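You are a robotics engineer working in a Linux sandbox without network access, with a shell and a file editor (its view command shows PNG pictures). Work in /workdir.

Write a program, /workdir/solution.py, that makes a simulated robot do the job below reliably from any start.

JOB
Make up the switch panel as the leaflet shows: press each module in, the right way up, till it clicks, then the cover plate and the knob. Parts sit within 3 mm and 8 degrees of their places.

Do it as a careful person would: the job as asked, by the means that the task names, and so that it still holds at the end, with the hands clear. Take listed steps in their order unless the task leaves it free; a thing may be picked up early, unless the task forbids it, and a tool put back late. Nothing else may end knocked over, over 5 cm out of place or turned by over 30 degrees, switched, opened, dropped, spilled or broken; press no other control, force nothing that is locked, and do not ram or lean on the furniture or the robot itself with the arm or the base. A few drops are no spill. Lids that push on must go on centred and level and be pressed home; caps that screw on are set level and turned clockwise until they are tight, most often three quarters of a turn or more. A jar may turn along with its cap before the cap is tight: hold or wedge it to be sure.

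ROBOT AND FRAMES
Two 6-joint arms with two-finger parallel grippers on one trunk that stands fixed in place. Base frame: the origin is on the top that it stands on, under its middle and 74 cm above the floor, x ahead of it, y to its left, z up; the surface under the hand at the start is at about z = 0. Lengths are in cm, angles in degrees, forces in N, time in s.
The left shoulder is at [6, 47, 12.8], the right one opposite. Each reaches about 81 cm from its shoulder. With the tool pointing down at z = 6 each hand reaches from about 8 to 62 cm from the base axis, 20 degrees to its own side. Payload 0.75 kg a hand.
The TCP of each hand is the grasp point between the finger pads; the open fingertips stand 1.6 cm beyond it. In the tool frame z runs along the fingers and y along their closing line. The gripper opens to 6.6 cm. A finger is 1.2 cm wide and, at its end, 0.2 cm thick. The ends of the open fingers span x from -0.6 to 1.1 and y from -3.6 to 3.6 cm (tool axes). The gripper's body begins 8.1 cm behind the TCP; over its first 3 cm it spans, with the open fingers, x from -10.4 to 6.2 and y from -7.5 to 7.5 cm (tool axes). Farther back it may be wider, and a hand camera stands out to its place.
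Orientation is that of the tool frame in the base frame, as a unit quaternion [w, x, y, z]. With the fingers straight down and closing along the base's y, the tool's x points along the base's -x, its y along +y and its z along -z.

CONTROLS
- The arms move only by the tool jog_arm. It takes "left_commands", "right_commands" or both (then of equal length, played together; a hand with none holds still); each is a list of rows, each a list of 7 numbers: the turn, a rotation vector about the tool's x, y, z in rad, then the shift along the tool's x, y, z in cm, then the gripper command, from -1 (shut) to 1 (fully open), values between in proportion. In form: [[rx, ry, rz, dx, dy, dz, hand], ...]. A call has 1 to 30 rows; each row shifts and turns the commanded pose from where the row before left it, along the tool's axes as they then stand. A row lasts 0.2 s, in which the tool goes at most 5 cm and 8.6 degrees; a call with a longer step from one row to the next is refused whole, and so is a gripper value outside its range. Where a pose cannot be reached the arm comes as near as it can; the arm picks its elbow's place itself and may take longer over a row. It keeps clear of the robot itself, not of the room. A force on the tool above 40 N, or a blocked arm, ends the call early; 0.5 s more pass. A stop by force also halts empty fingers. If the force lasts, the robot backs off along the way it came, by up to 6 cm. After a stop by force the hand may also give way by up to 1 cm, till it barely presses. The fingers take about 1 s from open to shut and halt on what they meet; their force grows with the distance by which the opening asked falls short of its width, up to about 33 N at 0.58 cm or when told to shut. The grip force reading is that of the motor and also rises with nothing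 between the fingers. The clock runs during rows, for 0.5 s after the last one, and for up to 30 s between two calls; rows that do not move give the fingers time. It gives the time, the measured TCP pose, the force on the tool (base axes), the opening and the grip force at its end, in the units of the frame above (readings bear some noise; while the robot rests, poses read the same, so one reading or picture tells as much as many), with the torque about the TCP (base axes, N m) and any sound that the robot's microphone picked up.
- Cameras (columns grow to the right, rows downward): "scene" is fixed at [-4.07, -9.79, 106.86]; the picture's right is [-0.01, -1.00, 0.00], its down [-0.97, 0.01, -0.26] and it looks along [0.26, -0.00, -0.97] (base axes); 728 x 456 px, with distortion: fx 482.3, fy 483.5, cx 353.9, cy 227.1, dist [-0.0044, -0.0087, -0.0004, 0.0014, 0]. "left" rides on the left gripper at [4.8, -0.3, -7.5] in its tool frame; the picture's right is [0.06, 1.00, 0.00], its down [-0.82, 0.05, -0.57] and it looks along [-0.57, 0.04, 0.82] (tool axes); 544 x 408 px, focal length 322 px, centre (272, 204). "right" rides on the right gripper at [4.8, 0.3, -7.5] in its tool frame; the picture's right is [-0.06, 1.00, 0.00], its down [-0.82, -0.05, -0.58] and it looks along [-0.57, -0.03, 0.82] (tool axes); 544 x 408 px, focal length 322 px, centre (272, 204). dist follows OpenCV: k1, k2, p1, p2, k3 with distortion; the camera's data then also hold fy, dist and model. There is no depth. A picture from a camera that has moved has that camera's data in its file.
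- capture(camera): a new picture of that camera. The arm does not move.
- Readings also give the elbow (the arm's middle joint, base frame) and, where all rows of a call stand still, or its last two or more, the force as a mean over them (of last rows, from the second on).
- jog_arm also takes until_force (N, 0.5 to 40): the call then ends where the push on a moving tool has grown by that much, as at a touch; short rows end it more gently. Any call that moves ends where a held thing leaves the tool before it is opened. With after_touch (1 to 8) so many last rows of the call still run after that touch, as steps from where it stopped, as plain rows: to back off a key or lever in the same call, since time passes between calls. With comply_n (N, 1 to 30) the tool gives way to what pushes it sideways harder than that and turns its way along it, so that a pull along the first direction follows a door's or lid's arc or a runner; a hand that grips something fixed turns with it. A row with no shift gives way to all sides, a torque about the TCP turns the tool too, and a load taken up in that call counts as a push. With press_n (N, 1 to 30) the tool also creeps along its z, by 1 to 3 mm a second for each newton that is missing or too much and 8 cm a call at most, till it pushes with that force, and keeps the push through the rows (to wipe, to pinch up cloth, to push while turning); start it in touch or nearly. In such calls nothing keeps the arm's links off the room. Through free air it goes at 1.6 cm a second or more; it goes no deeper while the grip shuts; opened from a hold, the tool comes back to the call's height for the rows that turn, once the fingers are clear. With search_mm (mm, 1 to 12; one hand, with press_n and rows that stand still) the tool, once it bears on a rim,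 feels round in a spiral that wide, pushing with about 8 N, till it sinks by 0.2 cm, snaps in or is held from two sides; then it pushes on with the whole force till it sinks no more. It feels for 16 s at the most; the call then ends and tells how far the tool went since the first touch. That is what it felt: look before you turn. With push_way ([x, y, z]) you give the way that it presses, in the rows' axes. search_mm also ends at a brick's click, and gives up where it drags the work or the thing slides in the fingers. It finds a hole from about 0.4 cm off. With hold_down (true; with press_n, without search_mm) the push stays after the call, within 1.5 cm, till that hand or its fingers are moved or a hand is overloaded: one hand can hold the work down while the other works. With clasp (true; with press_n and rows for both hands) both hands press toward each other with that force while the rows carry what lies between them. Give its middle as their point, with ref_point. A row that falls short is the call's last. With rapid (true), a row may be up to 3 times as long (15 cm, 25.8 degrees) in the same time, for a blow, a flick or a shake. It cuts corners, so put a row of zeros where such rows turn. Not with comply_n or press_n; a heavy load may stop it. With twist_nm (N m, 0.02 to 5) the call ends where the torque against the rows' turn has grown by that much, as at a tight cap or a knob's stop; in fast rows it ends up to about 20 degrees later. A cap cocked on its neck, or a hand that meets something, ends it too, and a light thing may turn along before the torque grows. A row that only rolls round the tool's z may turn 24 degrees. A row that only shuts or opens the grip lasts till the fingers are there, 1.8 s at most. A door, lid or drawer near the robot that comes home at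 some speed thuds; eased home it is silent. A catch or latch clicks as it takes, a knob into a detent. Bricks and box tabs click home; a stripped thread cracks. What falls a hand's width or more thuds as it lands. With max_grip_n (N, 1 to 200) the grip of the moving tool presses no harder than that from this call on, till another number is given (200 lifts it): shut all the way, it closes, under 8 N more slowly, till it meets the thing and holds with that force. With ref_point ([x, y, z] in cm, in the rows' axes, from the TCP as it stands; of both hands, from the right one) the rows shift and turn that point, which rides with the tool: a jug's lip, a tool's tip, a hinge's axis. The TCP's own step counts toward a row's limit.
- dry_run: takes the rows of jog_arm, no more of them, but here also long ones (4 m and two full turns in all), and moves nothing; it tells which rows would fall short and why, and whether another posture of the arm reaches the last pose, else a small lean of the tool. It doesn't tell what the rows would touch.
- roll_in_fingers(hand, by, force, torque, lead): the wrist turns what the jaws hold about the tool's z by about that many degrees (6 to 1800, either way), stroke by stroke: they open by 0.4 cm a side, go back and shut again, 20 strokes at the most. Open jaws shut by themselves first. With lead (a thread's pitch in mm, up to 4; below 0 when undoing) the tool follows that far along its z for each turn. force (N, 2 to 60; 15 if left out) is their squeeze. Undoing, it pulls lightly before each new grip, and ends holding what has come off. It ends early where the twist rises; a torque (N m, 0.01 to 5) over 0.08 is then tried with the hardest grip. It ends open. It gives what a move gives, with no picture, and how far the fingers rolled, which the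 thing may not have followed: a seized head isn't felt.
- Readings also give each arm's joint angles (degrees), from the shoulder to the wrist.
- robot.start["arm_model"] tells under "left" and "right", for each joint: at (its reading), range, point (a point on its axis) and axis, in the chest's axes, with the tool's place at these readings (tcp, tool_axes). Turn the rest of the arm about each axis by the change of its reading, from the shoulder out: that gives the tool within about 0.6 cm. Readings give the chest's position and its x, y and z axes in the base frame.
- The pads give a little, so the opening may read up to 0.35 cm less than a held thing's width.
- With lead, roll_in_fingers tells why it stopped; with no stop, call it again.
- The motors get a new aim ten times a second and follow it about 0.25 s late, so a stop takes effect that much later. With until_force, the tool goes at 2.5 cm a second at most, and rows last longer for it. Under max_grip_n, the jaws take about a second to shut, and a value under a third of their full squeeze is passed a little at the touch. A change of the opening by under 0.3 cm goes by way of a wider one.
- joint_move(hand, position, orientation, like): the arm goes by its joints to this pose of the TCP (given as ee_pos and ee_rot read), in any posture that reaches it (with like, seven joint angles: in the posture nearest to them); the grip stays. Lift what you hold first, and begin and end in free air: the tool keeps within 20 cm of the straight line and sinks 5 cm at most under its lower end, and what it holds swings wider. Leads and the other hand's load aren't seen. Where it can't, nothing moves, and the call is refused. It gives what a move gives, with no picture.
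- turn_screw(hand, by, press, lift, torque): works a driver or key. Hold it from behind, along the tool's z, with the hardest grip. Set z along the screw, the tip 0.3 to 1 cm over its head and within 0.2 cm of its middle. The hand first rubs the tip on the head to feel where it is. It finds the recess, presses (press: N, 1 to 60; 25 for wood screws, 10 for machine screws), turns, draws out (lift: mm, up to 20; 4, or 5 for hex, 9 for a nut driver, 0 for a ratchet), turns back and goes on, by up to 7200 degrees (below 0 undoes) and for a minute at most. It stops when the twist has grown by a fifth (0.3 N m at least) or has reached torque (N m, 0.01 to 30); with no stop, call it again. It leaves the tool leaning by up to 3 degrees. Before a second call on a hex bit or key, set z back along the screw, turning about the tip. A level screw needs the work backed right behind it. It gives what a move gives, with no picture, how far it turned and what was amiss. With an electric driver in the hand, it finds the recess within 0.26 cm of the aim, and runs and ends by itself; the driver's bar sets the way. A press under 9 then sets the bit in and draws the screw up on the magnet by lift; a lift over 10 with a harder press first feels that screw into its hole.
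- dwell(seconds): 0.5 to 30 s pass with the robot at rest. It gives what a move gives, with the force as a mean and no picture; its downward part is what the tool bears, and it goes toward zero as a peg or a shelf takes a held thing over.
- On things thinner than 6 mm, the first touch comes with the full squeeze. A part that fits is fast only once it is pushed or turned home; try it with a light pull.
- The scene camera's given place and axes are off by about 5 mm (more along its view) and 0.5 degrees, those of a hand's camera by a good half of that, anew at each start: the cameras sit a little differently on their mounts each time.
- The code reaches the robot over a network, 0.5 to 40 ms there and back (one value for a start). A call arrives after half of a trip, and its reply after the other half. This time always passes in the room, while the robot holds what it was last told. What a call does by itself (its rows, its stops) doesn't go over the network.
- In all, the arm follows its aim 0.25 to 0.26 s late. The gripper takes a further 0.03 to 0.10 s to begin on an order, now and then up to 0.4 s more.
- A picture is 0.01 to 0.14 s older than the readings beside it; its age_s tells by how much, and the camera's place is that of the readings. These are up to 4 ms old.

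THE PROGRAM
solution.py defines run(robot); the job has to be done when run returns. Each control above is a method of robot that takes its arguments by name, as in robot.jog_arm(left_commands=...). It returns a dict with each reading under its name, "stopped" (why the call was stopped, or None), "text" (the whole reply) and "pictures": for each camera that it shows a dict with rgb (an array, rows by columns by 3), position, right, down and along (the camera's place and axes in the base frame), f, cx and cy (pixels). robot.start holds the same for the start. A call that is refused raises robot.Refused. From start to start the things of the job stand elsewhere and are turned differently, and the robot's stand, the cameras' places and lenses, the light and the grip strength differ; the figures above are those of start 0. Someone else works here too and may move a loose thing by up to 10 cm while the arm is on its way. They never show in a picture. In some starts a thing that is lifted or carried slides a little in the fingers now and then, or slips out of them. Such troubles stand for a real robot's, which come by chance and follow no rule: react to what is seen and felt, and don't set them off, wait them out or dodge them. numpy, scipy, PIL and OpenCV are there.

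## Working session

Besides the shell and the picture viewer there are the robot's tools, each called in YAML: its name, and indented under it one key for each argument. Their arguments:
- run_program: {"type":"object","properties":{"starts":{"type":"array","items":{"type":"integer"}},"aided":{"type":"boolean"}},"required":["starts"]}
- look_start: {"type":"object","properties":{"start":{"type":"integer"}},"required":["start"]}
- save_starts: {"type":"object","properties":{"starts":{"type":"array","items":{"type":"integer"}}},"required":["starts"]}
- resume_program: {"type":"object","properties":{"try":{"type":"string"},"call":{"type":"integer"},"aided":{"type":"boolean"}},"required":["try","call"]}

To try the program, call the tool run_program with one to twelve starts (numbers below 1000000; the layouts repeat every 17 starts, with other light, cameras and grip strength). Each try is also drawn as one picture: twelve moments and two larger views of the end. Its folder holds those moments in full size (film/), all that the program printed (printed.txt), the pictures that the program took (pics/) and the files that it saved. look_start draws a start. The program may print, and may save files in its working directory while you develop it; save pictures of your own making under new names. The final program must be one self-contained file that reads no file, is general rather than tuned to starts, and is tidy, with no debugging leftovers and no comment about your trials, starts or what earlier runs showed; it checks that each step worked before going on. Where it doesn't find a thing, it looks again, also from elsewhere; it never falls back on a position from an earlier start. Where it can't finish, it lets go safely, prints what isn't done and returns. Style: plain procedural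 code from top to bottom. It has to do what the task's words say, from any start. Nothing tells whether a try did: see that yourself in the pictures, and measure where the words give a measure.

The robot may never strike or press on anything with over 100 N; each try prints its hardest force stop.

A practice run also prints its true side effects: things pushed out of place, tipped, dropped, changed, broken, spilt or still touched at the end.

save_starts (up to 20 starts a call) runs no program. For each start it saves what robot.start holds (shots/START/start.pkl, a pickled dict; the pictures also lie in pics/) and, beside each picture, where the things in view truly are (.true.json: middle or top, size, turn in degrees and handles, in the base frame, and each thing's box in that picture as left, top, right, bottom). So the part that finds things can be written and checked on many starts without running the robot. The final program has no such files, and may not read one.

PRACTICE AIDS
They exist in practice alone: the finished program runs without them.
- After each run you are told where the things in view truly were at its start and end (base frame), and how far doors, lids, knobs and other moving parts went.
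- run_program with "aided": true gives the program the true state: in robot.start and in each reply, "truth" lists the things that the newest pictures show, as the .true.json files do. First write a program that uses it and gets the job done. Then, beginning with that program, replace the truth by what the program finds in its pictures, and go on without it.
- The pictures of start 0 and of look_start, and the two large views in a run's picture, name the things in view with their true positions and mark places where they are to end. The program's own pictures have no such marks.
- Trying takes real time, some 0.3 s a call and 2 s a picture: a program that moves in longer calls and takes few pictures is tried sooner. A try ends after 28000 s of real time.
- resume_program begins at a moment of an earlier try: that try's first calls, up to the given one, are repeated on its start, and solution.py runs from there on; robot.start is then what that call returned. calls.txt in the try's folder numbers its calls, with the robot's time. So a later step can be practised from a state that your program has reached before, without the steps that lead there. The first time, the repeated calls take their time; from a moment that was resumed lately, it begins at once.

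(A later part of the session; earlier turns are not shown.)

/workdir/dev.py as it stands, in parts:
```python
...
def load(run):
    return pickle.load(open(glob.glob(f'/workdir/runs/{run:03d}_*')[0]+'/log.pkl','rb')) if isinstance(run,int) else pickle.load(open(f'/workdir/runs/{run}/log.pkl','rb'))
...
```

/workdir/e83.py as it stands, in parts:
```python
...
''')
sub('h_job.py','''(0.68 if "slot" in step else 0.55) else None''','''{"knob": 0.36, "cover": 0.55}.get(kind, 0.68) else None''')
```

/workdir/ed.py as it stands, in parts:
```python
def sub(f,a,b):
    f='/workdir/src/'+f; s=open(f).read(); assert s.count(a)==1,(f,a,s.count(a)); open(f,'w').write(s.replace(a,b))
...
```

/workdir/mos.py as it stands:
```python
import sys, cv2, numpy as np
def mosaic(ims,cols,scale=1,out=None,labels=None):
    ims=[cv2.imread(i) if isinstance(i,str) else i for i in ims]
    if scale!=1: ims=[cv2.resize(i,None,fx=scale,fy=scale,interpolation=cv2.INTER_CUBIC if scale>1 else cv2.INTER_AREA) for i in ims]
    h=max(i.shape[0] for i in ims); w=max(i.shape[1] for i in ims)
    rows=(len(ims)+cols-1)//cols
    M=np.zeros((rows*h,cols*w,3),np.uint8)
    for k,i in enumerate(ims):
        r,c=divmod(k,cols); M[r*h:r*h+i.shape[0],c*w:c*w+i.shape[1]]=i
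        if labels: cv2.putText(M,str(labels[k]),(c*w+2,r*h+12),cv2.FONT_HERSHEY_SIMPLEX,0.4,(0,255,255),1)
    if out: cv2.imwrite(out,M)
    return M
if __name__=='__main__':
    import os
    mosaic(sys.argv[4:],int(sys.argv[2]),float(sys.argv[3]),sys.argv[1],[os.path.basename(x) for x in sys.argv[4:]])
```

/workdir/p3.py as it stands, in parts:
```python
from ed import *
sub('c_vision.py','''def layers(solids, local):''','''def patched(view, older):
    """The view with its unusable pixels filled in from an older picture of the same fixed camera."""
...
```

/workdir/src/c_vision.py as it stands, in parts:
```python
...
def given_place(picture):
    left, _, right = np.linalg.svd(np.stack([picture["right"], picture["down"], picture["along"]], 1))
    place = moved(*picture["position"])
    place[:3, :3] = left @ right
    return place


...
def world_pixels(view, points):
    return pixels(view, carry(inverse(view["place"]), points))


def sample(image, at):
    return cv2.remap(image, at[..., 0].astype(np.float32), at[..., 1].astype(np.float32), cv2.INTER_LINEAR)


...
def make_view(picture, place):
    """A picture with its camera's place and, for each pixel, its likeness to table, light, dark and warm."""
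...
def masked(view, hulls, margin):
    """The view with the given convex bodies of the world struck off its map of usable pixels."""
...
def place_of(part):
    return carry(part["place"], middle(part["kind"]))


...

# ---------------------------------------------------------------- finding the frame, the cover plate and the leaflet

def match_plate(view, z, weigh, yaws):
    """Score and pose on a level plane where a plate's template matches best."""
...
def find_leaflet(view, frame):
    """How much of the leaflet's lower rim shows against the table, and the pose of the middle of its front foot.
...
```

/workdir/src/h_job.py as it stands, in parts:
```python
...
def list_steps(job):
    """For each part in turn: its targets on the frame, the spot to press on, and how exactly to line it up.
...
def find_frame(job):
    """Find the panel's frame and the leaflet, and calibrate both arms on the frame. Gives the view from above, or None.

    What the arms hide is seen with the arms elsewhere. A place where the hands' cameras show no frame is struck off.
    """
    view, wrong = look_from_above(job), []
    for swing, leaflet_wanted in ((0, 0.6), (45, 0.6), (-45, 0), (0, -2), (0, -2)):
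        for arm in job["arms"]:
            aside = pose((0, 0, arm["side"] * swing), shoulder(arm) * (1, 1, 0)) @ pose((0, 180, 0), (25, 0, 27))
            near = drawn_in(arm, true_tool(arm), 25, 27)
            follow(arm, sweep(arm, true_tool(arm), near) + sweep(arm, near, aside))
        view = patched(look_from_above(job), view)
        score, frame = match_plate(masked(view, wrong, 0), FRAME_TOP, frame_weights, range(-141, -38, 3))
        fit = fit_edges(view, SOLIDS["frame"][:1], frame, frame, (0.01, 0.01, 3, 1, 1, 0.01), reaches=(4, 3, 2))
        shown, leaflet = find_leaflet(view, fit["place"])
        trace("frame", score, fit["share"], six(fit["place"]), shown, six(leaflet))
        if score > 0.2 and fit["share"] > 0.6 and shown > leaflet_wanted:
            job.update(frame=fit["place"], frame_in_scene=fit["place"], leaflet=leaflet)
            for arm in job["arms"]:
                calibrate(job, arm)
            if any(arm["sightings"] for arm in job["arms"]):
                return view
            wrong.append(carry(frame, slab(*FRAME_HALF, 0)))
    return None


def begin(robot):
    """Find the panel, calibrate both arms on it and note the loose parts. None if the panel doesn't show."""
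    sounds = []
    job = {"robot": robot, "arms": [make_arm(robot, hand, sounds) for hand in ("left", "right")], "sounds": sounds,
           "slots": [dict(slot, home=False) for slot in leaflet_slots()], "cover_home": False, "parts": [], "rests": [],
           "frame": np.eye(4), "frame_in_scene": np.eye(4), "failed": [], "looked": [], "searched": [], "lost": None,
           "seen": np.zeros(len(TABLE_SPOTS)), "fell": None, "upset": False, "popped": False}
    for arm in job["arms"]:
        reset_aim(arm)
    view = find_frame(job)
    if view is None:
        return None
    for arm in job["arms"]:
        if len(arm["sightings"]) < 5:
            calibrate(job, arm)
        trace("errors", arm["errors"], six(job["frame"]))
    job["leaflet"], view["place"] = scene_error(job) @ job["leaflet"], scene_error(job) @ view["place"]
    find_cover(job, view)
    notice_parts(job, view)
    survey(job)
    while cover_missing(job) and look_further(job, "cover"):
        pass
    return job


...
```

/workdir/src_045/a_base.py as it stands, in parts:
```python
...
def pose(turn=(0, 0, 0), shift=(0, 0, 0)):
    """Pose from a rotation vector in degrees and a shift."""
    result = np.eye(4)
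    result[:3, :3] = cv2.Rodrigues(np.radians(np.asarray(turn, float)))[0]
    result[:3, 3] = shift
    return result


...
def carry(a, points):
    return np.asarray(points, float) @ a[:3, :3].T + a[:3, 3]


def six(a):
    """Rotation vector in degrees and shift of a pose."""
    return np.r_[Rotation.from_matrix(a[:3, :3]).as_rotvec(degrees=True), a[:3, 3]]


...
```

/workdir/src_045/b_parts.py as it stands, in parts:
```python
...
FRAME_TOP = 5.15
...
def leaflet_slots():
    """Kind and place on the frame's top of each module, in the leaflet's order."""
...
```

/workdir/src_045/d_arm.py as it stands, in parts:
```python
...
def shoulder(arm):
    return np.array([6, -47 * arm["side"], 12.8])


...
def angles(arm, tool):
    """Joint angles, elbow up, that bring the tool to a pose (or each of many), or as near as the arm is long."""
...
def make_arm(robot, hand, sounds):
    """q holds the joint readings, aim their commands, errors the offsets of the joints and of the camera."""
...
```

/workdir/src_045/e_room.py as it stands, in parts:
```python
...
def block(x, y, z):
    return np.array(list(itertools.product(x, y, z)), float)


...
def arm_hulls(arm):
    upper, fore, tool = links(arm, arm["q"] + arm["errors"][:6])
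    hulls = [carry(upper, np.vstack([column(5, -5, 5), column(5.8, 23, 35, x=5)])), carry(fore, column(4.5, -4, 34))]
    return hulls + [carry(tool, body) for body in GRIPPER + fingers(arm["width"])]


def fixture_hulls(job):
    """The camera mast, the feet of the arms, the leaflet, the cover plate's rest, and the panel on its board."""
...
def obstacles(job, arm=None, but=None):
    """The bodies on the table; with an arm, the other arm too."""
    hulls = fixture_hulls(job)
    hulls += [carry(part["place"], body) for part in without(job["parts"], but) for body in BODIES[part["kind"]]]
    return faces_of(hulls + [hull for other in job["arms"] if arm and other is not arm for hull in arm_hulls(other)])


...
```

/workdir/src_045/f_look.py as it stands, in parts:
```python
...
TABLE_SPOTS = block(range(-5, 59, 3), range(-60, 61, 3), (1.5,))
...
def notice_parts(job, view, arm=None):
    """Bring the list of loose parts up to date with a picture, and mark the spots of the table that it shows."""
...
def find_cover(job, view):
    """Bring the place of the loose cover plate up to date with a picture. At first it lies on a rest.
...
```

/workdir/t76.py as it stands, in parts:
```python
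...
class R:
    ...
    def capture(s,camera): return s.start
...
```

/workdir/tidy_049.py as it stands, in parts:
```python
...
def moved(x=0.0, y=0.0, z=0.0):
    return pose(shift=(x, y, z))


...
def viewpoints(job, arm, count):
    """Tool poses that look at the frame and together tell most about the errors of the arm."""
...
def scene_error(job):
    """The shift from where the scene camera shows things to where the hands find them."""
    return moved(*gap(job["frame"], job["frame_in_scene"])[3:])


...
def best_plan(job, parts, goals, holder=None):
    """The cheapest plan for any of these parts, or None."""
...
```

View /workdir/runs/049_start9039/film.png

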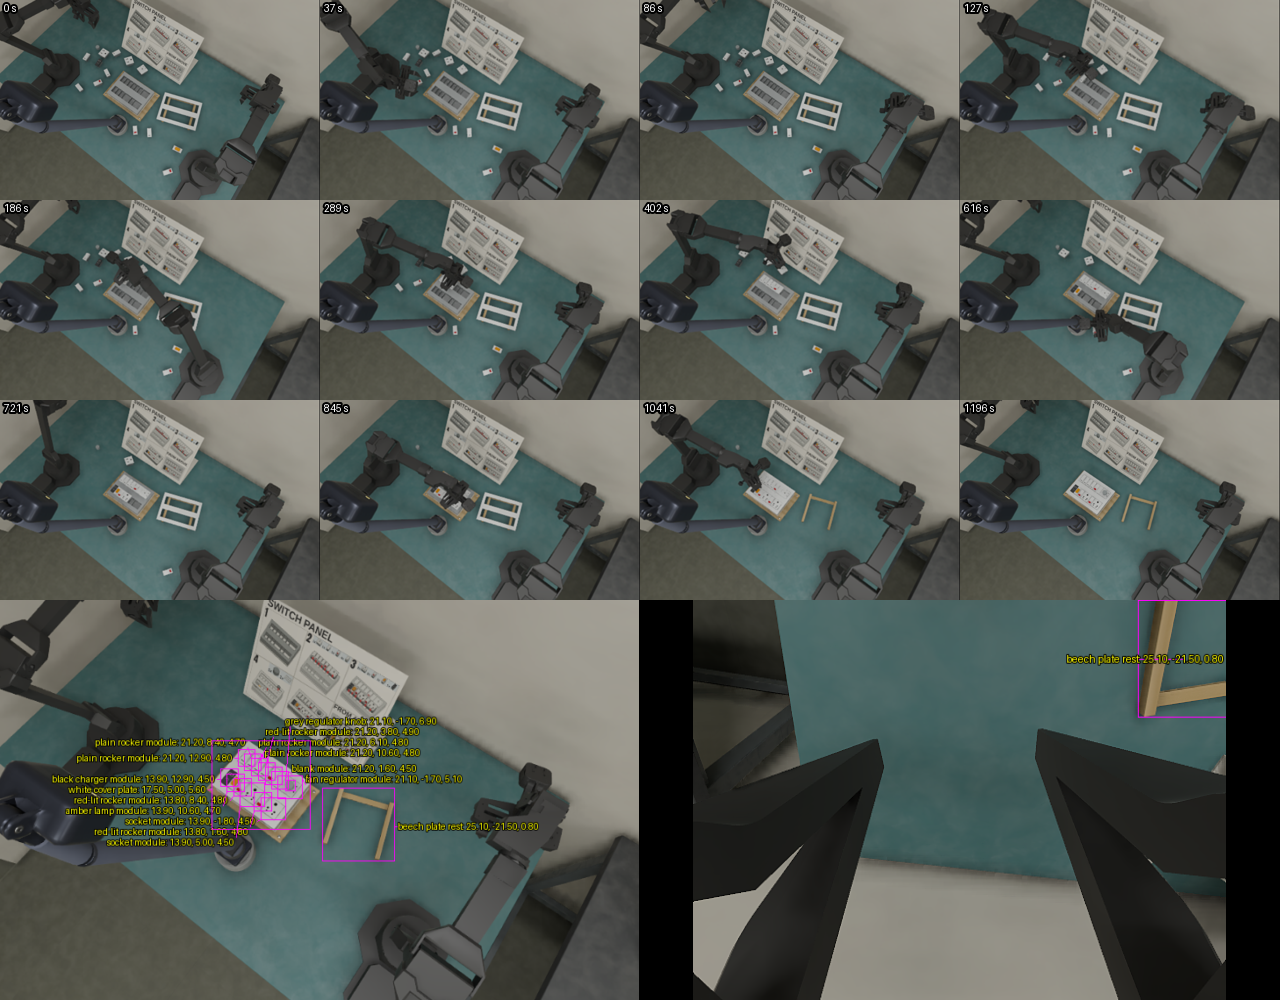

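```bash
cd /workdir && sed -n 76,215p src/d_arm.py
```

```text
def command(arm, control, **arguments):
    """Use a control that moves the arm and take its readings. False if it is refused, is stopped or falls short."""
    try:
        reply = listen(arm["sounds"], control(**arguments))
    except arm["robot"].Refused as refusal:
        trace("REFUSED", refusal)
        return False
    w, x, y, z = reply[arm["hand"] + "_ee_rot"]
    tool = pose(Rotation.from_quat([x, y, z, w]).as_rotvec(degrees=True), reply[arm["hand"] + "_ee_pos"])
    arm.update(q=angles(arm, tool), width=reply[arm["hand"] + "_width"])
    return not reply["stopped"] and not any("out of reach" in name for name in reply)


def row(start, end, opening):
    step = six(inverse(start) @ end)
    return [*np.radians(step[:3]).tolist(), *step[3:].tolist(), 2 * opening / FULL_OPENING - 1]


def send(arm, aims, **options):
    """Command these joint angles one after the other. False if they are out of range or the arm didn't follow."""
    if not can_follow(arm, aims, 4):
        trace("OUT OF RANGE", aims[-1])
        return False
    tools = [links(arm, arm["aim"])[2]]
    for aim in aims:
        whole = six(inverse(tools[-1]) @ links(arm, aim)[2])
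        count = int(max(norm(whole[:3]) / 8.4, norm(whole[3:]) / 4.9)) + 1
        tools += [tools[-1] @ pose(whole[:3] * share, whole[3:] * share) for share in np.arange(1, count + 1) / count]
    rows = [row(start, end, arm["opening"]) for start, end in zip(tools, tools[1:])]
    went = all(command(arm, arm["robot"].jog_arm, **{arm["hand"] + "_commands": rows[first:first + 30]}, **options)
               for first in range(0, len(rows), 30))
    if went and (options or max(abs(arm["q"] - aims[-1])) < 6):
        arm["aim"] = np.array(aims[-1])
        return True
    trace("DID NOT FOLLOW", went, arm["q"] - aims[-1])
    arm.update(aim=resting_aim(arm), aim_known=False)
    return False


def lead(arm, q, way):
    """How far a command has to lie beyond the angles q, against weight and friction, for joints that move this way."""
    upper, fore, tool = links(arm, q)
    centre = carry(tool, (0, 0, -15))
    levers = [np.cross(link[:3, 1], centre - link[:3, 3])[2] for link in (upper, fore)]
    sag = np.array([0, levers[0] / 41, levers[1] / 60, 0, 0, 0])
    return sag + way * FRICTION + (arm["learned"] * [1 - way, 1 + way]).sum(0) / 2


def resting_aim(arm):
    return arm["q"] + lead(arm, arm["q"], np.zeros(6))


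def reset_aim(arm):
    """Tell the robot outright where to hold the hand, so that its command is known again."""
    aim = resting_aim(arm)
    tool = links(arm, aim)[2]
    x, y, z, w = Rotation.from_matrix(tool[:3, :3]).as_quat().tolist()
    if command(arm, arm["robot"].joint_move, hand=arm["hand"], position=tool[:3, 3].tolist(), orientation=[w, x, y, z],
               like=np.insert(aim, 2, 0).tolist()):
        arm.update(aim=aim, aim_known=True)


def follow(arm, path, learn=0.0, **options):
    """Lead the tool through these true poses, a row for each. False if the robot stopped on the way."""
    goal, way, aims = arm["q"], np.zeros(6), []
    for tool in path:
        step = angles(arm, tool) - arm["errors"][:6] - goal
        going = abs(step) > 0.05
        way, goal = np.where(going, np.sign(step), way), goal + step * going
        aims.append(goal + lead(arm, goal, way))
    if not send(arm, aims + aims[-1:], **options):
        return False
    arm["learned"] += learn * np.clip(goal - arm["q"], -0.5, 0.5) * np.stack([way < 0, way > 0])
    return True


def eased(count):
    """Shares of a way for so many rows, slow at the start and slower at the end."""
    time = np.arange(1, count + 1) / count
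    speed = np.minimum(np.minimum(time / 0.2, (1.05 - time) / 0.4), 1)
    return np.cumsum(speed) / speed.sum()


def straight(start, goal, speed):
    """Poses along a straight move, about speed cm apart."""
    whole = six(inverse(start) @ goal)
    count = int(1.4 * max(norm(whole[3:]) / speed, norm(whole[:3]) / 5)) + 2
    return [start @ pose(whole[:3] * share, whole[3:] * share) for share in eased(count)]


def glide(arm, goal, speed=1.5, learn=0.3):
    return follow(arm, straight(true_tool(arm), goal, speed), learn)


def swung(arm, tool, height):
    """A pose after the shoulder alone has raised it."""
    q = angles(arm, tool)
    q[1] -= np.degrees(height / norm((tool[:3, 3] - shoulder(arm))[:2]))
    return links(arm, q)[2]


def dip(arm, depth):
    """Lower the tool by the shoulder alone: the other joints stay put, so it strays least to the side."""
    tool = true_tool(arm)
    return follow(arm, [swung(arm, tool, -depth * share) for share in eased(int(3 * abs(depth)) + 3)])


def settle(arm, goal, point, tolerance):
    """Bring a point of the tool to within a tolerance of where the goal pose puts it. False if the robot stopped.

    Joints stick and slip, so only those that help most are moved, each with a fading shake about its new angle.
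    """
    def misses(q):
        return gap(links(arm, q + arm["errors"][:6])[2] @ moved(*point), goal @ moved(*point)) / tolerance

    extra = np.zeros(6)
    for _ in range(8):
        q, miss = arm["q"], misses(arm["q"])
        if max(abs(miss)) < 1:
            break
        slopes = np.stack([(misses(q + step) - miss) * 10 for step in np.eye(6) * 0.1], 1)
        options = []
        for used in np.array(list(itertools.product((0, 1), repeat=6))[1:]):
            step = -np.linalg.pinv(slopes * used) @ miss * used
            options.append((norm(miss + slopes @ step) ** 2 + 0.2 * np.sum((slopes * used * SCATTER) ** 2), step))
        step = min(options, key=lambda option: option[0])[1]
        step *= min(1, 3 / max(abs(step)))
        centre = q + step + lead(arm, q + step, np.zeros(6)) + extra
        if not send(arm, [centre + np.sign(step) * SHAKE * share for share in (1, -0.88, 0.76, -0.64, 0.52, -0.4, 0)]):
            return False
        short = np.clip(q + step - arm["q"], -0.6, 0.6) * (step != 0)
        extra += 0.25 * short
        arm["learned"] += 0.15 * short
    return True


def set_opening(arm, opening):
    arm["opening"] = float(np.clip(opening, 0, FULL_OPENING))
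    return send(arm, [arm["aim"]])
```

```bash
cd /workdir && python3 - <<'EOF'
rows=[l.split() for l in open('runs/049_start9039/calls.txt')]
t=0;line=''
for r in rows:
    n,tt,name=int(r[0]),float(r[1]),r[3]
    s={'jog_arm':f'{tt-t:.1f}','capture':'C','joint_move':'JM','dry_run':'d'}[name]
    if not line: line=f'{n}@{tt:.0f}: '
    line+=s+' '; t=tt
    if name=='joint_move': print(line); line=''
print(line)
EOF
```

```text
1@1: JM 
2@2: JM 
3@2: C 2.2 2.1 C 7.9 2.9 C 2.5 C 4.8 C 5.4 C 3.0 C 4.3 C 5.4 C 5.0 6.6 1.7 C 2.8 C 3.7 C 3.5 C 5.2 C 3.4 C 3.3 C 9.2 C d d d 4.2 C 2.6 C 2.0 1.9 1.4 2.9 C 3.4 C 1.9 C 2.9 C 0.9 2.4 1.3 C 1.5 1.1 2.0 1.9 1.9 1.9 JM 
69@129: 1.1 C d d d 4.0 6.5 1.9 C 2.4 C 1.9 2.0 1.4 2.9 C 3.4 C 2.0 2.0 C 3.0 C 1.8 2.4 1.1 C 1.5 1.1 1.9 2.0 1.9 1.9 1.9 1.9 1.9 2.0 JM 
107@189: 2.2 1.1 C d d d 6.3 3.0 C d d d 2.2 C 2.8 C 1.9 1.5 2.9 C 2.6 C 2.0 C 3.0 C 1.0 2.3 1.4 C 1.5 1.1 1.7 1.9 1.9 1.9 2.0 JM 
145@239: 2.2 1.1 C d d d d d 3.2 C d d d d d d d d d d d d d d d d d d d d d d d d d d d d d d d d d d d d d d d d d d d d d d d d d d d d d d d 1.3 C d 2.0 C 1.9 1.7 2.7 C 3.2 C 1.8 C 3.0 C 1.1 2.3 1.7 C 1.5 1.1 1.9 2.1 1.9 1.9 1.9 2.0 1.9 1.9 1.9 2.0 JM 
242@294: 2.2 1.1 C 6.3 C 2.6 C 2.0 1.9 1.9 1.7 2.9 C 6.4 C 2.0 2.0 1.9 C 2.8 C 1.0 2.4 1.1 C 1.5 1.1 1.8 1.9 1.9 1.9 JM 
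274@347: 2.2 1.1 C d d d d 3.8 C d 2.1 C 2.0 1.4 2.9 C 3.7 C 2.0 1.9 1.9 1.9 2.0 C 2.0 C 3.0 C 1.1 2.3 1.2 C 1.5 1.1 1.9 1.9 1.9 2.0 JM 
313@397: 2.2 1.1 C 3.7 C 2.3 C 2.0 1.4 2.7 C 3.6 C 2.0 C 2.9 C 1.4 2.4 1.5 C 1.2 1.4 1.9 1.9 1.9 JM 
340@435: 2.1 1.2 C 3.4 C 2.7 C 1.9 2.1 1.4 2.9 C 2.6 C 2.0 C 3.0 C 1.0 2.4 1.1 C 1.6 1.1 1.9 2.0 1.9 1.9 1.9 JM 
370@478: 2.1 1.2 C d d d d d d d 4.1 6.6 1.1 C d d d d d d d d d d d d d d d d d d d d d d d d d d d d d d d d d d d d d d d d d d d d d d d 4.4 C d 2.0 C 2.0 1.9 2.1 1.0 2.9 C 4.8 C 3.0 1.9 1.9 1.4 2.9 C 2.8 3.5 6.7 0.7 2.3 C 2.5 C 2.2 1.9 1.9 1.9 2.0 1.9 1.4 3.0 C 4.2 C 2.0 1.9 1.9 C 3.0 C 1.0 2.4 1.1 C 1.6 1.1 1.9 1.9 2.0 1.9 JM 
486@591: 1.2 C d d d d d d d d d 4.4 5.1 C 2.3 C 2.0 1.9 2.1 1.9 1.9 2.0 1.4 2.9 C 2.6 C 1.9 1.9 2.0 1.9 C 2.9 C 1.2 2.3 1.8 C 1.5 1.1 1.9 2.0 1.9 1.9 1.9 JM 
532@653: 2.1 1.2 C 6.5 6.5 0.8 C 2.7 C 2.0 1.9 2.0 1.5 2.9 C 4.2 C 2.1 1.9 1.9 1.9 C 2.9 C 1.4 2.4 1.1 C 1.4 1.4 1.9 1.9 1.9 JM 
566@711: 1.2 C d d d d d d d d d d d d d d d d d d d d d d d d d 2.1 4.5 2.2 d d d d d d d d d d d d d d d d d d d d d d d d d d d d JM 
625@725: 2.7 6.2 C d 2.1 C 2.2 0.9 2.9 C 3.6 C 2.6 1.9 1.7 0.9 3.0 C 4.3 C 2.3 C 2.0 1.6 3.0 C 4.2 1.9 C 2.1 C 3.1 C 1.1 2.3 1.2 C 1.5 1.1 1.9 2.0 1.9 1.9 JM 
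669@795: 2.2 1.1 C 6.0 5.7 1.4 C 2.3 C 2.0 1.9 1.4 3.0 C 3.0 C 2.1 1.9 C 3.1 C 1.6 2.3 1.4 C 1.7 1.3 1.9 1.9 2.0 JM 
700@846: 1.2 C 6.0 4.5 C 2.0 C 1.9 2.0 0.9 2.9 C 3.0 C 2.3 2.0 1.9 C 2.1 2.0 1.9 1.9 1.9 2.0 1.9 1.9 C 2.2 1.9 1.9 1.9 2.0 1.9 C 2.1 C 1.2 2.3 1.2 C 1.6 1.3 1.9 1.9 1.9 5.4 1.9 JM 
748@928: 1.2 C 6.3 3.9 0.7 1.3 1.8 1.9 1.9 1.9 2.0 JM 
760@952: 2.1 1.4 0.7 1.3 1.7 2.0 1.9 1.9 1.9 JM 
770@968: 2.1 1.1 0.8 1.3 1.7 1.9 1.9 2.0 JM 
779@982: 2.2 1.1 0.7 1.3 1.9 2.0 1.9 1.9 JM 
788@995: 2.2 1.1 0.7 1.4 1.9 1.9 1.9 1.9 JM 
797@1009: 2.1 1.1 0.8 1.3 1.9 1.9 2.0 1.9 JM 
806@1023: 2.2 1.3 0.7 1.3 2.0 1.9 1.9 1.9 JM 
815@1037: 2.1 2.4 0.7 1.3 1.9 1.9 2.0 1.9 JM 
824@1052: 2.2 1.1 0.7 1.3 1.8 1.9 1.9 1.9 JM 
833@1065: 2.2 1.1 0.7 1.4 1.9 1.9 1.9 1.9 JM 
842@1079: 2.1 1.4 0.7 1.3 1.9 1.9 2.0 JM 
850@1091: 2.2 1.3 0.7 1.3 1.8 1.9 1.9 1.9 JM 
859@1105: 2.1 1.3 0.8 1.3 1.9 1.9 1.9 2.0 JM 
868@1119: 2.2 1.5 0.7 1.3 2.0 1.9 1.9 1.9 JM 
877@1133: 2.1 4.0 C 2.4 C 1.9 2.0 0.9 2.9 C 6.4 C 2.1 2.0 1.9 2.0 1.9 1.9 1.9 2.0 1.9 C 2.0 C 2.6 C 1.3 2.2 1.1 C 1.5 1.1 1.9 1.9 2.0 JM 
913@1190: 1.2 C 5.7 
```

```bash
cd /workdir && sed -n 591,597p runs/049_start9039/calls.txt && cat > solution.py <<'EOF'
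def run(robot):
    print(robot.start["text"][:1500])
    for camera in ("scene", "right", "left"):
        robot.capture(camera=camera)
EOF
```

```text
591 711.7 s dry_run
592 711.7 s dry_run
593 713.8 s jog_arm
594 718.3 s jog_arm
595 720.5 s jog_arm
596 720.5 s dry_run
597 720.5 s dry_run
```

resume_program:
  try: "049_start9039"
  call: 595

```text
start 9039: the program ran to its end; ended at 721 s after 3 calls; force stops 1, the hardest at 56 N; side effects: none; picture: runs/050_start9039/film.png
truly, at the start (base frame, cm): plain rocker module middle [19.5, 23.7, 1.7], turned -26.0 degrees; plain rocker module middle [6.5, -15.4, 1.7], turned -51.0 degrees; plain rocker module middle [20.4, 39.9, 1.7], turned -81.0 degrees; plain rocker module middle [32.6, 27.6, 1.7], turned -113.0 degrees; red-lit rocker module middle [3.2, -8.9, 1.8], turned -48.0 degrees; blank module middle [3.8, 30.3, 1.5], turned -13.0 degrees; fan regulator module middle [32.7, 8.9, 2.1], turned -18.0 degrees; black charger module middle [21.6, 31.7, 1.5], turned -81.0 degrees; amber lamp module middle [7.9, -31.5, 1.7], turned 10.0 degrees; red-lit rocker module middle [11.9, 23.9, 1.8], turned 64.0 degrees; socket module middle [32.8, 18.5, 1.5], turned -124.0 degrees; red-lit rocker module middle [-3.6, -33.7, 1.8], turned 54.0 degrees; socket module middle [28.2, 33.4, 1.5], turned -178.0 degrees; grey regulator knob middle [29.6, 39.9, 0.8], turned -26.0 degrees; white cover plate middle [25.1, -21.4, 2.0], turned -71.0 degrees; beech plate rest middle [25.1, -21.4, 0.8], turned -71.0 degrees
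truly, at the end (base frame, cm): plain rocker module middle [21.2, 12.9, 4.8], turned -90.0 degrees; plain rocker module middle [21.2, 10.7, 4.8], turned -90.0 degrees; plain rocker module middle [21.2, 6.1, 4.8], turned -90.0 degrees; plain rocker module middle [21.2, 8.4, 4.7], turned -90.0 degrees; red-lit rocker module middle [13.8, 8.4, 4.8], turned -90.0 degrees; blank module middle [21.2, 1.6, 4.6], turned -90.0 degrees; fan regulator module middle [21.2, -1.7, 5.1], turned -90.0 degrees; black charger module middle [13.9, 12.9, 4.5], turned -90.0 degrees; amber lamp module middle [13.9, 10.6, 4.7], turned 90.0 degrees; red-lit rocker module middle [21.2, 3.8, 4.9], turned -90.0 degrees; socket module middle [32.8, 18.5, 1.5], turned -124.0 degrees; red-lit rocker module middle [-3.6, -33.7, 1.8], turned 54.0 degrees; socket module middle [13.8, 5.0, 4.5], turned -90.0 degrees; grey regulator knob middle [29.6, 39.9, 0.8], turned -26.0 degrees; white cover plate middle [25.1, -21.4, 2.0], turned -71.0 degrees; beech plate rest middle [25.1, -21.4, 0.8], turned -71.0 degrees
time_s: 720.5
left_ee_pos: [55.84, 47.63, 17.34]
left_ee_rot: [0.1, -0.087, 0.991, 0.011]
left_force: [-3.8, -0.5, 1.2]
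left_moment: [0.12, -1.14, -0.06]
left_width: 5.61
left_grip_force: 0.0
left_joint angles: [0.2, 20.3, 0.0, 73.5, -2.4, 75.0, 10.6]
left_elbow: [22.03, 46.89, 38.89]
right_ee_pos: [30.35, -47.14, 27.52]
right_ee_rot: [-0.005, -0.011, 1.0, 0.002]
right_force: [1.1, 0.1, 0.9]
right_moment: [-0.01, 0.0, -0.01]
right_width: 4.95
right_grip_force: 0.0
right_joint angles: [-0.5, -20.8, 0.0, 102.1, 0.2, 99.4, -1.8]
right_elbow: [0.9, -46.99, 43.0]
left joints allow a turn about the tool's z of: [180.0, -160.0]
chest position: [0.01, -0.01, 12.81]
chest axes: [[1.0, -0.0001, 0.0001], [0.0001, 1.0, 0.0], [-0.0001, 0.0, 1.0]]
stops so far: 1, the hardest at 56 N
stopped in row 9 (left hand): the force on the tool passed its limit at 56 N (the readings are from after the stop); the commanded pose is now the measured one
```

```bash
cd /workdir && cp tidy_049.py solution.py; d=$(ls -d runs/05* | tail -1); echo $d; cat $d/printed.txt; ls $d/pics | tail
```

```text
runs/050_start9039
time_s: 720.5
left_ee_pos: [55.84, 47.63, 17.34]
left_ee_rot: [0.1, -0.087, 0.991, 0.011]
left_force: [-3.8, -0.5, 1.2]
left_moment: [0.12, -1.14, -0.06]
left_width: 5.61
left_grip_force: 0.0
left_joint angles: [0.2, 20.3, 0.0, 73.5, -2.4, 75.0, 10.6]
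left_elbow: [22.03, 46.89, 38.89]
right_ee_pos: [30.35, -47.14, 27.52]
right_ee_rot: [-0.005, -0.011, 1.0, 0.002]
right_force: [1.1, 0.1, 0.9]
right_moment: [-0.01, 0.0, -0.01]
right_width: 4.95
right_grip_force: 0.0
right_joint angles: [-0.5, -20.8, 0.0, 102.1, 0.2, 99.4, -1.8]
right_elbow: [0.9, -46.99, 43.0]
left joints allow a turn about the tool's z of: [180.0, -160.0]
chest position: [0.01, -0.01, 12.81]
chest axes: [[1.0, -0.0001, 0.0001], [0.0001, 1.0, 0.0], [-0.0001, 0.0, 1.0]]
stops so far: 1, the hardest at 56 N
stopped in row 9 (left hand): the force on the tool passed its limit at 56 N (the readings are from after the stop); the commanded pose is now the measured one
645_scene.json
645_scene.png
646_right.json
646_right.png
647_left.json
647_left.png
```

```bash
cd /workdir && cat > t104.py <<'EOF'
from dev import *
import types
from PIL import Image
def find_wall(view):
    grid = np.dstack([*np.meshgrid(np.arange(40, 100, 0.5), np.arange(-64, 64, 1.0)), np.zeros((128, 120))])
    table = sample(view["classes"][..., 0] * view["free"], world_pixels(view, grid)) > 0.5
    return grid[0, table.sum(0) > 6, 0].max(initial=40)
k=int(sys.argv[1])
if k==0:
    start=pickle.load(open('shots/9039/start.pkl','rb')); robot=types.SimpleNamespace(start=start)
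    def pic(f):
        d=json.load(open(f+'.json')); d['rgb']=np.array(Image.open(f+'.png').convert('RGB')); return d
    job = {"robot": robot, "arms": [make_arm(robot, hand, []) for hand in ("left", "right")], "slots": [dict(slot, home=False) for slot in leaflet_slots()], "cover_home": False, "parts": [], "rests": [], "seen": np.zeros(len(TABLE_SPOTS)), "upset": False}
    for arm in job["arms"]: arm["q"]=angles(arm,pose((0, 0, 0), shoulder(arm) * (1, 1, 0)) @ pose((0, 180, 0), (25, 0, 27)))
    p=pic('runs/049_start9039/pics/050_scene'); view=masked(make_view(p,given_place(p)),[hull for arm in job["arms"] for hull in arm_hulls(arm)], 2)
    score, frame = match_plate(view, FRAME_TOP, frame_weights, range(-141, -38, 3)); job.update(frame=frame,leaflet=find_leaflet(view,frame)[1]); find_cover(job,view); notice_parts(job,view)
    print('wall',find_wall(view),'leaflet',six(job['leaflet'])[2:5],[(q['kind'],place_of(q)[:2].round(),round(q['blur'],2)) for q in job['parts'] if place_of(q)[0]>38])
    mosaic([p['rgb'][...,::-1],pic('runs/050_start9039/pics/645_scene')['rgb'][...,::-1]],2,1.0,'v/a.png')
else:
  R={}
  for d in sorted(glob.glob('shots/*'),key=lambda d:-int(d[6:])):
    start=pickle.load(open(d+'/start.pkl','rb')); robot=types.SimpleNamespace(start=start); n=int(d[6:])
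    arms=[make_arm(robot,h,[]) for h in ('left','right')]; p=start['pictures']['scene']
    v=masked(make_view(p,given_place(p)),[h for a in arms for h in arm_hulls(a)],2)
    R.setdefault(n%17,[]).append(float(find_wall(v)))
  T={0:(-88,48.8,.6),1:(-86,51,-3.8),2:(-96,49.5,-11),3:(-86,50.5,1.4),4:(-95,50.8,-6.3),5:(-87,50.8,-14.2),6:(-89,47,-19),7:(-92,48.7,-14.3),8:(-94,46,-16),9:(-84,50.6,-13.7),10:(-92,48,-11.5),11:(-84,49.7,2.6),12:(-90,38.5,8),13:(-83,44,4.5),14:(-92,52,-.2),15:(-95,49,4),16:(-90,52.5,-2.8)}
  for n in sorted(R): print(n,T[n],round(carry(pose((0,0,T[n][0]),(*T[n][1:],0)),[(-21,19.3,0),(21,19.3,0)])[:,0].max(),1),sorted(R[n]))
EOF
(python3 t104.py 0 & timeout 40 python3 t104.py 1; wait)
```

```text
0 (-88, 48.8, 0.6) 68.8 [72.0, 72.0, 73.0, 73.5, 74.0, 74.0, 74.5, 74.5]
1 (-86, 51, -3.8) 71.7 [72.5, 73.0, 73.5, 74.0, 74.0, 74.5, 74.5, 75.5]
2 (-96, 49.5, -11) 70.9 [72.0, 72.5, 73.0, 73.0, 73.5, 73.5, 74.0, 74.5, 76.0]
3 (-86, 50.5, 1.4) 71.2 [72.5, 72.5, 72.5, 73.0, 73.0, 73.5, 74.0, 74.0, 75.5]
4 (-95, 50.8, -6.3) 71.9 [71.5, 72.0, 73.5, 73.5, 73.5, 74.0, 74.5, 74.5, 75.0]
5 (-87, 50.8, -14.2) 71.2 [72.0, 72.0, 72.5, 73.0, 73.0, 73.5, 74.0, 74.0, 75.0]
6 (-89, 47, -19) 66.7 [62.0, 72.5, 73.0, 73.5, 73.5, 73.5, 74.0, 74.5, 75.5]
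7 (-92, 48.7, -14.3) 68.7 [71.5, 72.5, 72.5, 72.5, 73.0, 73.5, 73.5, 74.0, 74.0, 75.0]
8 (-94, 46, -16) 66.7 [67.0, 68.0, 68.0, 68.5, 68.5, 68.5, 69.0, 69.5, 70.0]
9 (-84, 50.6, -13.7) 72.0 [72.0, 73.0, 73.0, 73.5, 73.5, 74.5, 74.5, 75.5]
10 (-92, 48, -11.5) 68.0 [73.0, 73.5, 74.0, 74.0, 74.0, 74.0, 75.0, 75.0]
11 (-84, 49.7, 2.6) 71.1 [72.5, 73.5, 73.5, 74.0, 74.0, 74.5, 74.5]
12 (-90, 38.5, 8) 57.8 [62.0, 62.5, 63.0, 63.5, 63.5, 64.5, 65.5]
13 (-83, 44, 4.5) 65.7 [67.5, 68.0, 68.5, 68.5, 68.5, 68.5, 69.0, 70.5]
14 (-92, 52, -0.2) 72.0 [72.0, 72.5, 73.5, 74.0, 74.5, 74.5, 75.0, 75.5]
15 (-95, 49, 4) 70.1 [72.5, 72.5, 73.0, 73.5, 74.0, 74.0, 75.0, 76.5]
16 (-90, 52.5, -2.8) 71.8 [72.5, 72.5, 73.5, 73.5, 74.0, 74.0, 74.5, 75.0]
cover 0.63 1.00 [ -0.01   0.01 -71.61  25.1  -20.66   1.59]
wall 63.5 leaflet [-90.   38.6   8.2] [('red', array([65., 50.]), np.float64(2.96))]
```

View /workdir/v/a.png

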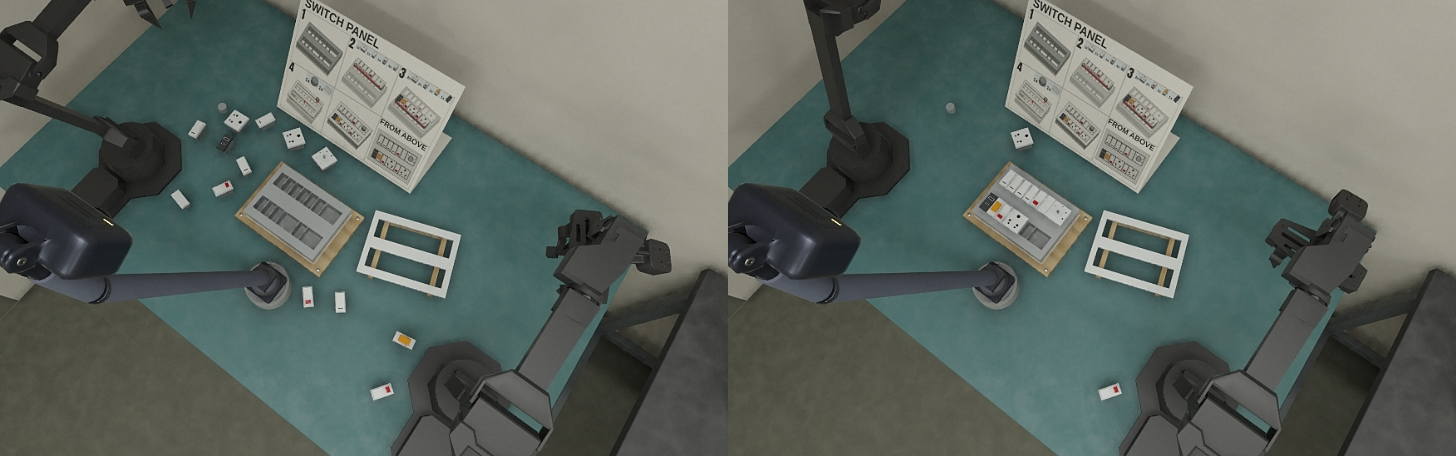

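```bash
cd /workdir && cp -r src src_049 && python3 - <<'EOF'
from ed import *
s=open('src/c_vision.py').read()
s=s.rstrip('\n')+'''


def find_wall(view, leaflet):
    """Pose of the foot of the wall, which stands behind the leaflet where the table ends."""
    x, y = np.meshgrid(np.arange(40, 100, 0.5), np.arange(-64, 64.0))
    table = sample(view["classes"][..., 0] * view["free"], world_pixels(view, np.dstack([x, y, 0 * x]))) > 0.5
    return moved(x=x[0, table.sum(0) > 6].max(initial=leaflet[0, 3] + 19.3))
'''
open('src/c_vision.py','w').write(s)
sub('c_vision.py','finding the frame, the cover plate and the leaflet','finding the frame, the cover plate, the leaflet and the wall')
sub('e_room.py','''    """The bodies on the table; with an arm, the other arm too."""
    hulls = fixture_hulls(job)
''','''    """The wall and the bodies on the table; with an arm, the other arm too."""
    hulls = fixture_hulls(job) + [carry(job["wall"], block((0, 40), (-99, 99), (0, 99)))]
''')
sub('h_job.py','frame_in_scene=fit["place"], leaflet=leaflet)','frame_in_scene=fit["place"], leaflet=leaflet, wall=find_wall(view, leaflet))')
sub('h_job.py','''    job["leaflet"], view["place"] = scene_error(job) @ job["leaflet"], scene_error(job) @ view["place"]
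''','''    job["leaflet"], job["wall"], view["place"] = scene_error(job) @ np.array([job["leaflet"], job["wall"], view["place"]])
''')
EOF
cat > t105.py <<'EOF'
from dev import *
import types
from PIL import Image
def pic(f):
    d=json.load(open(f+'.json')); d['rgb']=np.array(Image.open(f+'.png').convert('RGB')); return d
class Refused(Exception): pass
n,f=[(9039,'runs/049_start9039/pics/050_scene'),(9012,'runs/045_start9012/pics/006_scene')][int(sys.argv[1])]
start=pickle.load(open(f'shots/{n}/start.pkl','rb')); robot=types.SimpleNamespace(start=start,Refused=Refused,dry_run=lambda **k:{"text":"All rows"})
job = {"robot": robot, "arms": [make_arm(robot, hand, []) for hand in ("left", "right")], "slots": [dict(slot, home=False) for slot in leaflet_slots()], "cover_home": False, "parts": [], "rests": [], "seen": np.zeros(len(TABLE_SPOTS)), "upset": False,"failed":[]}
for arm in job["arms"]: arm["q"]=angles(arm,pose((0, 0, 0), shoulder(arm) * (1, 1, 0)) @ pose((0, 180, 0), (25, 0, 27)))
p=pic(f); view=masked(make_view(p,given_place(p)),[hull for arm in job["arms"] for hull in arm_hulls(arm)], 2)
score, frame = match_plate(view, FRAME_TOP, frame_weights, range(-141, -38, 3)); l=find_leaflet(view,frame)[1]; job.update(frame=frame,frame_in_scene=frame,leaflet=l,wall=find_wall(view,l))
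job["leaflet"], job["wall"], view["place"] = scene_error(job) @ np.array([job["leaflet"], job["wall"], view["place"]])
find_cover(job,view); notice_parts(job,view); print(n,'wall',job['wall'][0,3], [len(viewpoints(job,a,7)) for a in job['arms']])
for q in job['parts']:
    if place_of(q)[0]>45:
        step=[s for s in list_steps(job) if s['kind']==q['kind']][0]
        m=best_plan(job,[q],[job["frame"] @ t @ moved(z=step["clear"]) for t in step["targets"]]); print(n,q['kind'],place_of(q),m and m['cost'])
EOF
(python3 t105.py 0 & python3 t105.py 1; wait); python3 tidy.py solution.py && python3 lint.py solution.py; diff tidy_049.py solution.py
```

```text
cover 0.18 0.95 [  -0.01    0.   -100.02   35.73  -33.85    1.6 ]
9012 wall 72.0 [7, 7]
9012 socket [55.76 21.5   1.68] 9.457066075053374
9012 plain [46.53 21.12  1.66] 5.001347733725836
cover 0.63 1.00 [ -0.01   0.01 -71.61  25.1  -20.66   1.59]
9039 wall 63.5 [7, 7]
9039 red [65.04 50.4   1.71] None
2134 lines; longest 136
unused global _
unused global _
listen unused {'sounds'}
591c591
< # ---------------------------------------------------------------- finding the frame, the cover plate and the leaflet
---
> # ---------------------------------------------------------------- finding the frame, the cover plate, the leaflet and the wall
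645a646,652
> def find_wall(view, leaflet):
>     """Pose of the foot of the wall, which stands behind the leaflet where the table ends."""
>     x, y = np.meshgrid(np.arange(40, 100, 0.5), np.arange(-64, 64.0))
>     table = sample(view["classes"][..., 0] * view["free"], world_pixels(view, np.dstack([x, y, 0 * x]))) > 0.5
>     return moved(x=x[0, table.sum(0) > 6].max(initial=leaflet[0, 3] + 19.3))
> 
> 
918,919c925,926
<     """The bodies on the table; with an arm, the other arm too."""
<     hulls = fixture_hulls(job)
---
>     """The wall and the bodies on the table; with an arm, the other arm too."""
>     hulls = fixture_hulls(job) + [carry(job["wall"], block((0, 40), (-99, 99), (0, 99)))]
2061c2068
<             job.update(frame=fit["place"], frame_in_scene=fit["place"], leaflet=leaflet)
---
>             job.update(frame=fit["place"], frame_in_scene=fit["place"], leaflet=leaflet, wall=find_wall(view, leaflet))
2085c2092
<     job["leaflet"], view["place"] = scene_error(job) @ job["leaflet"], scene_error(job) @ view["place"]
---
>     job["leaflet"], job["wall"], view["place"] = scene_error(job) @ np.array([job["leaflet"], job["wall"], view["place"]])
```

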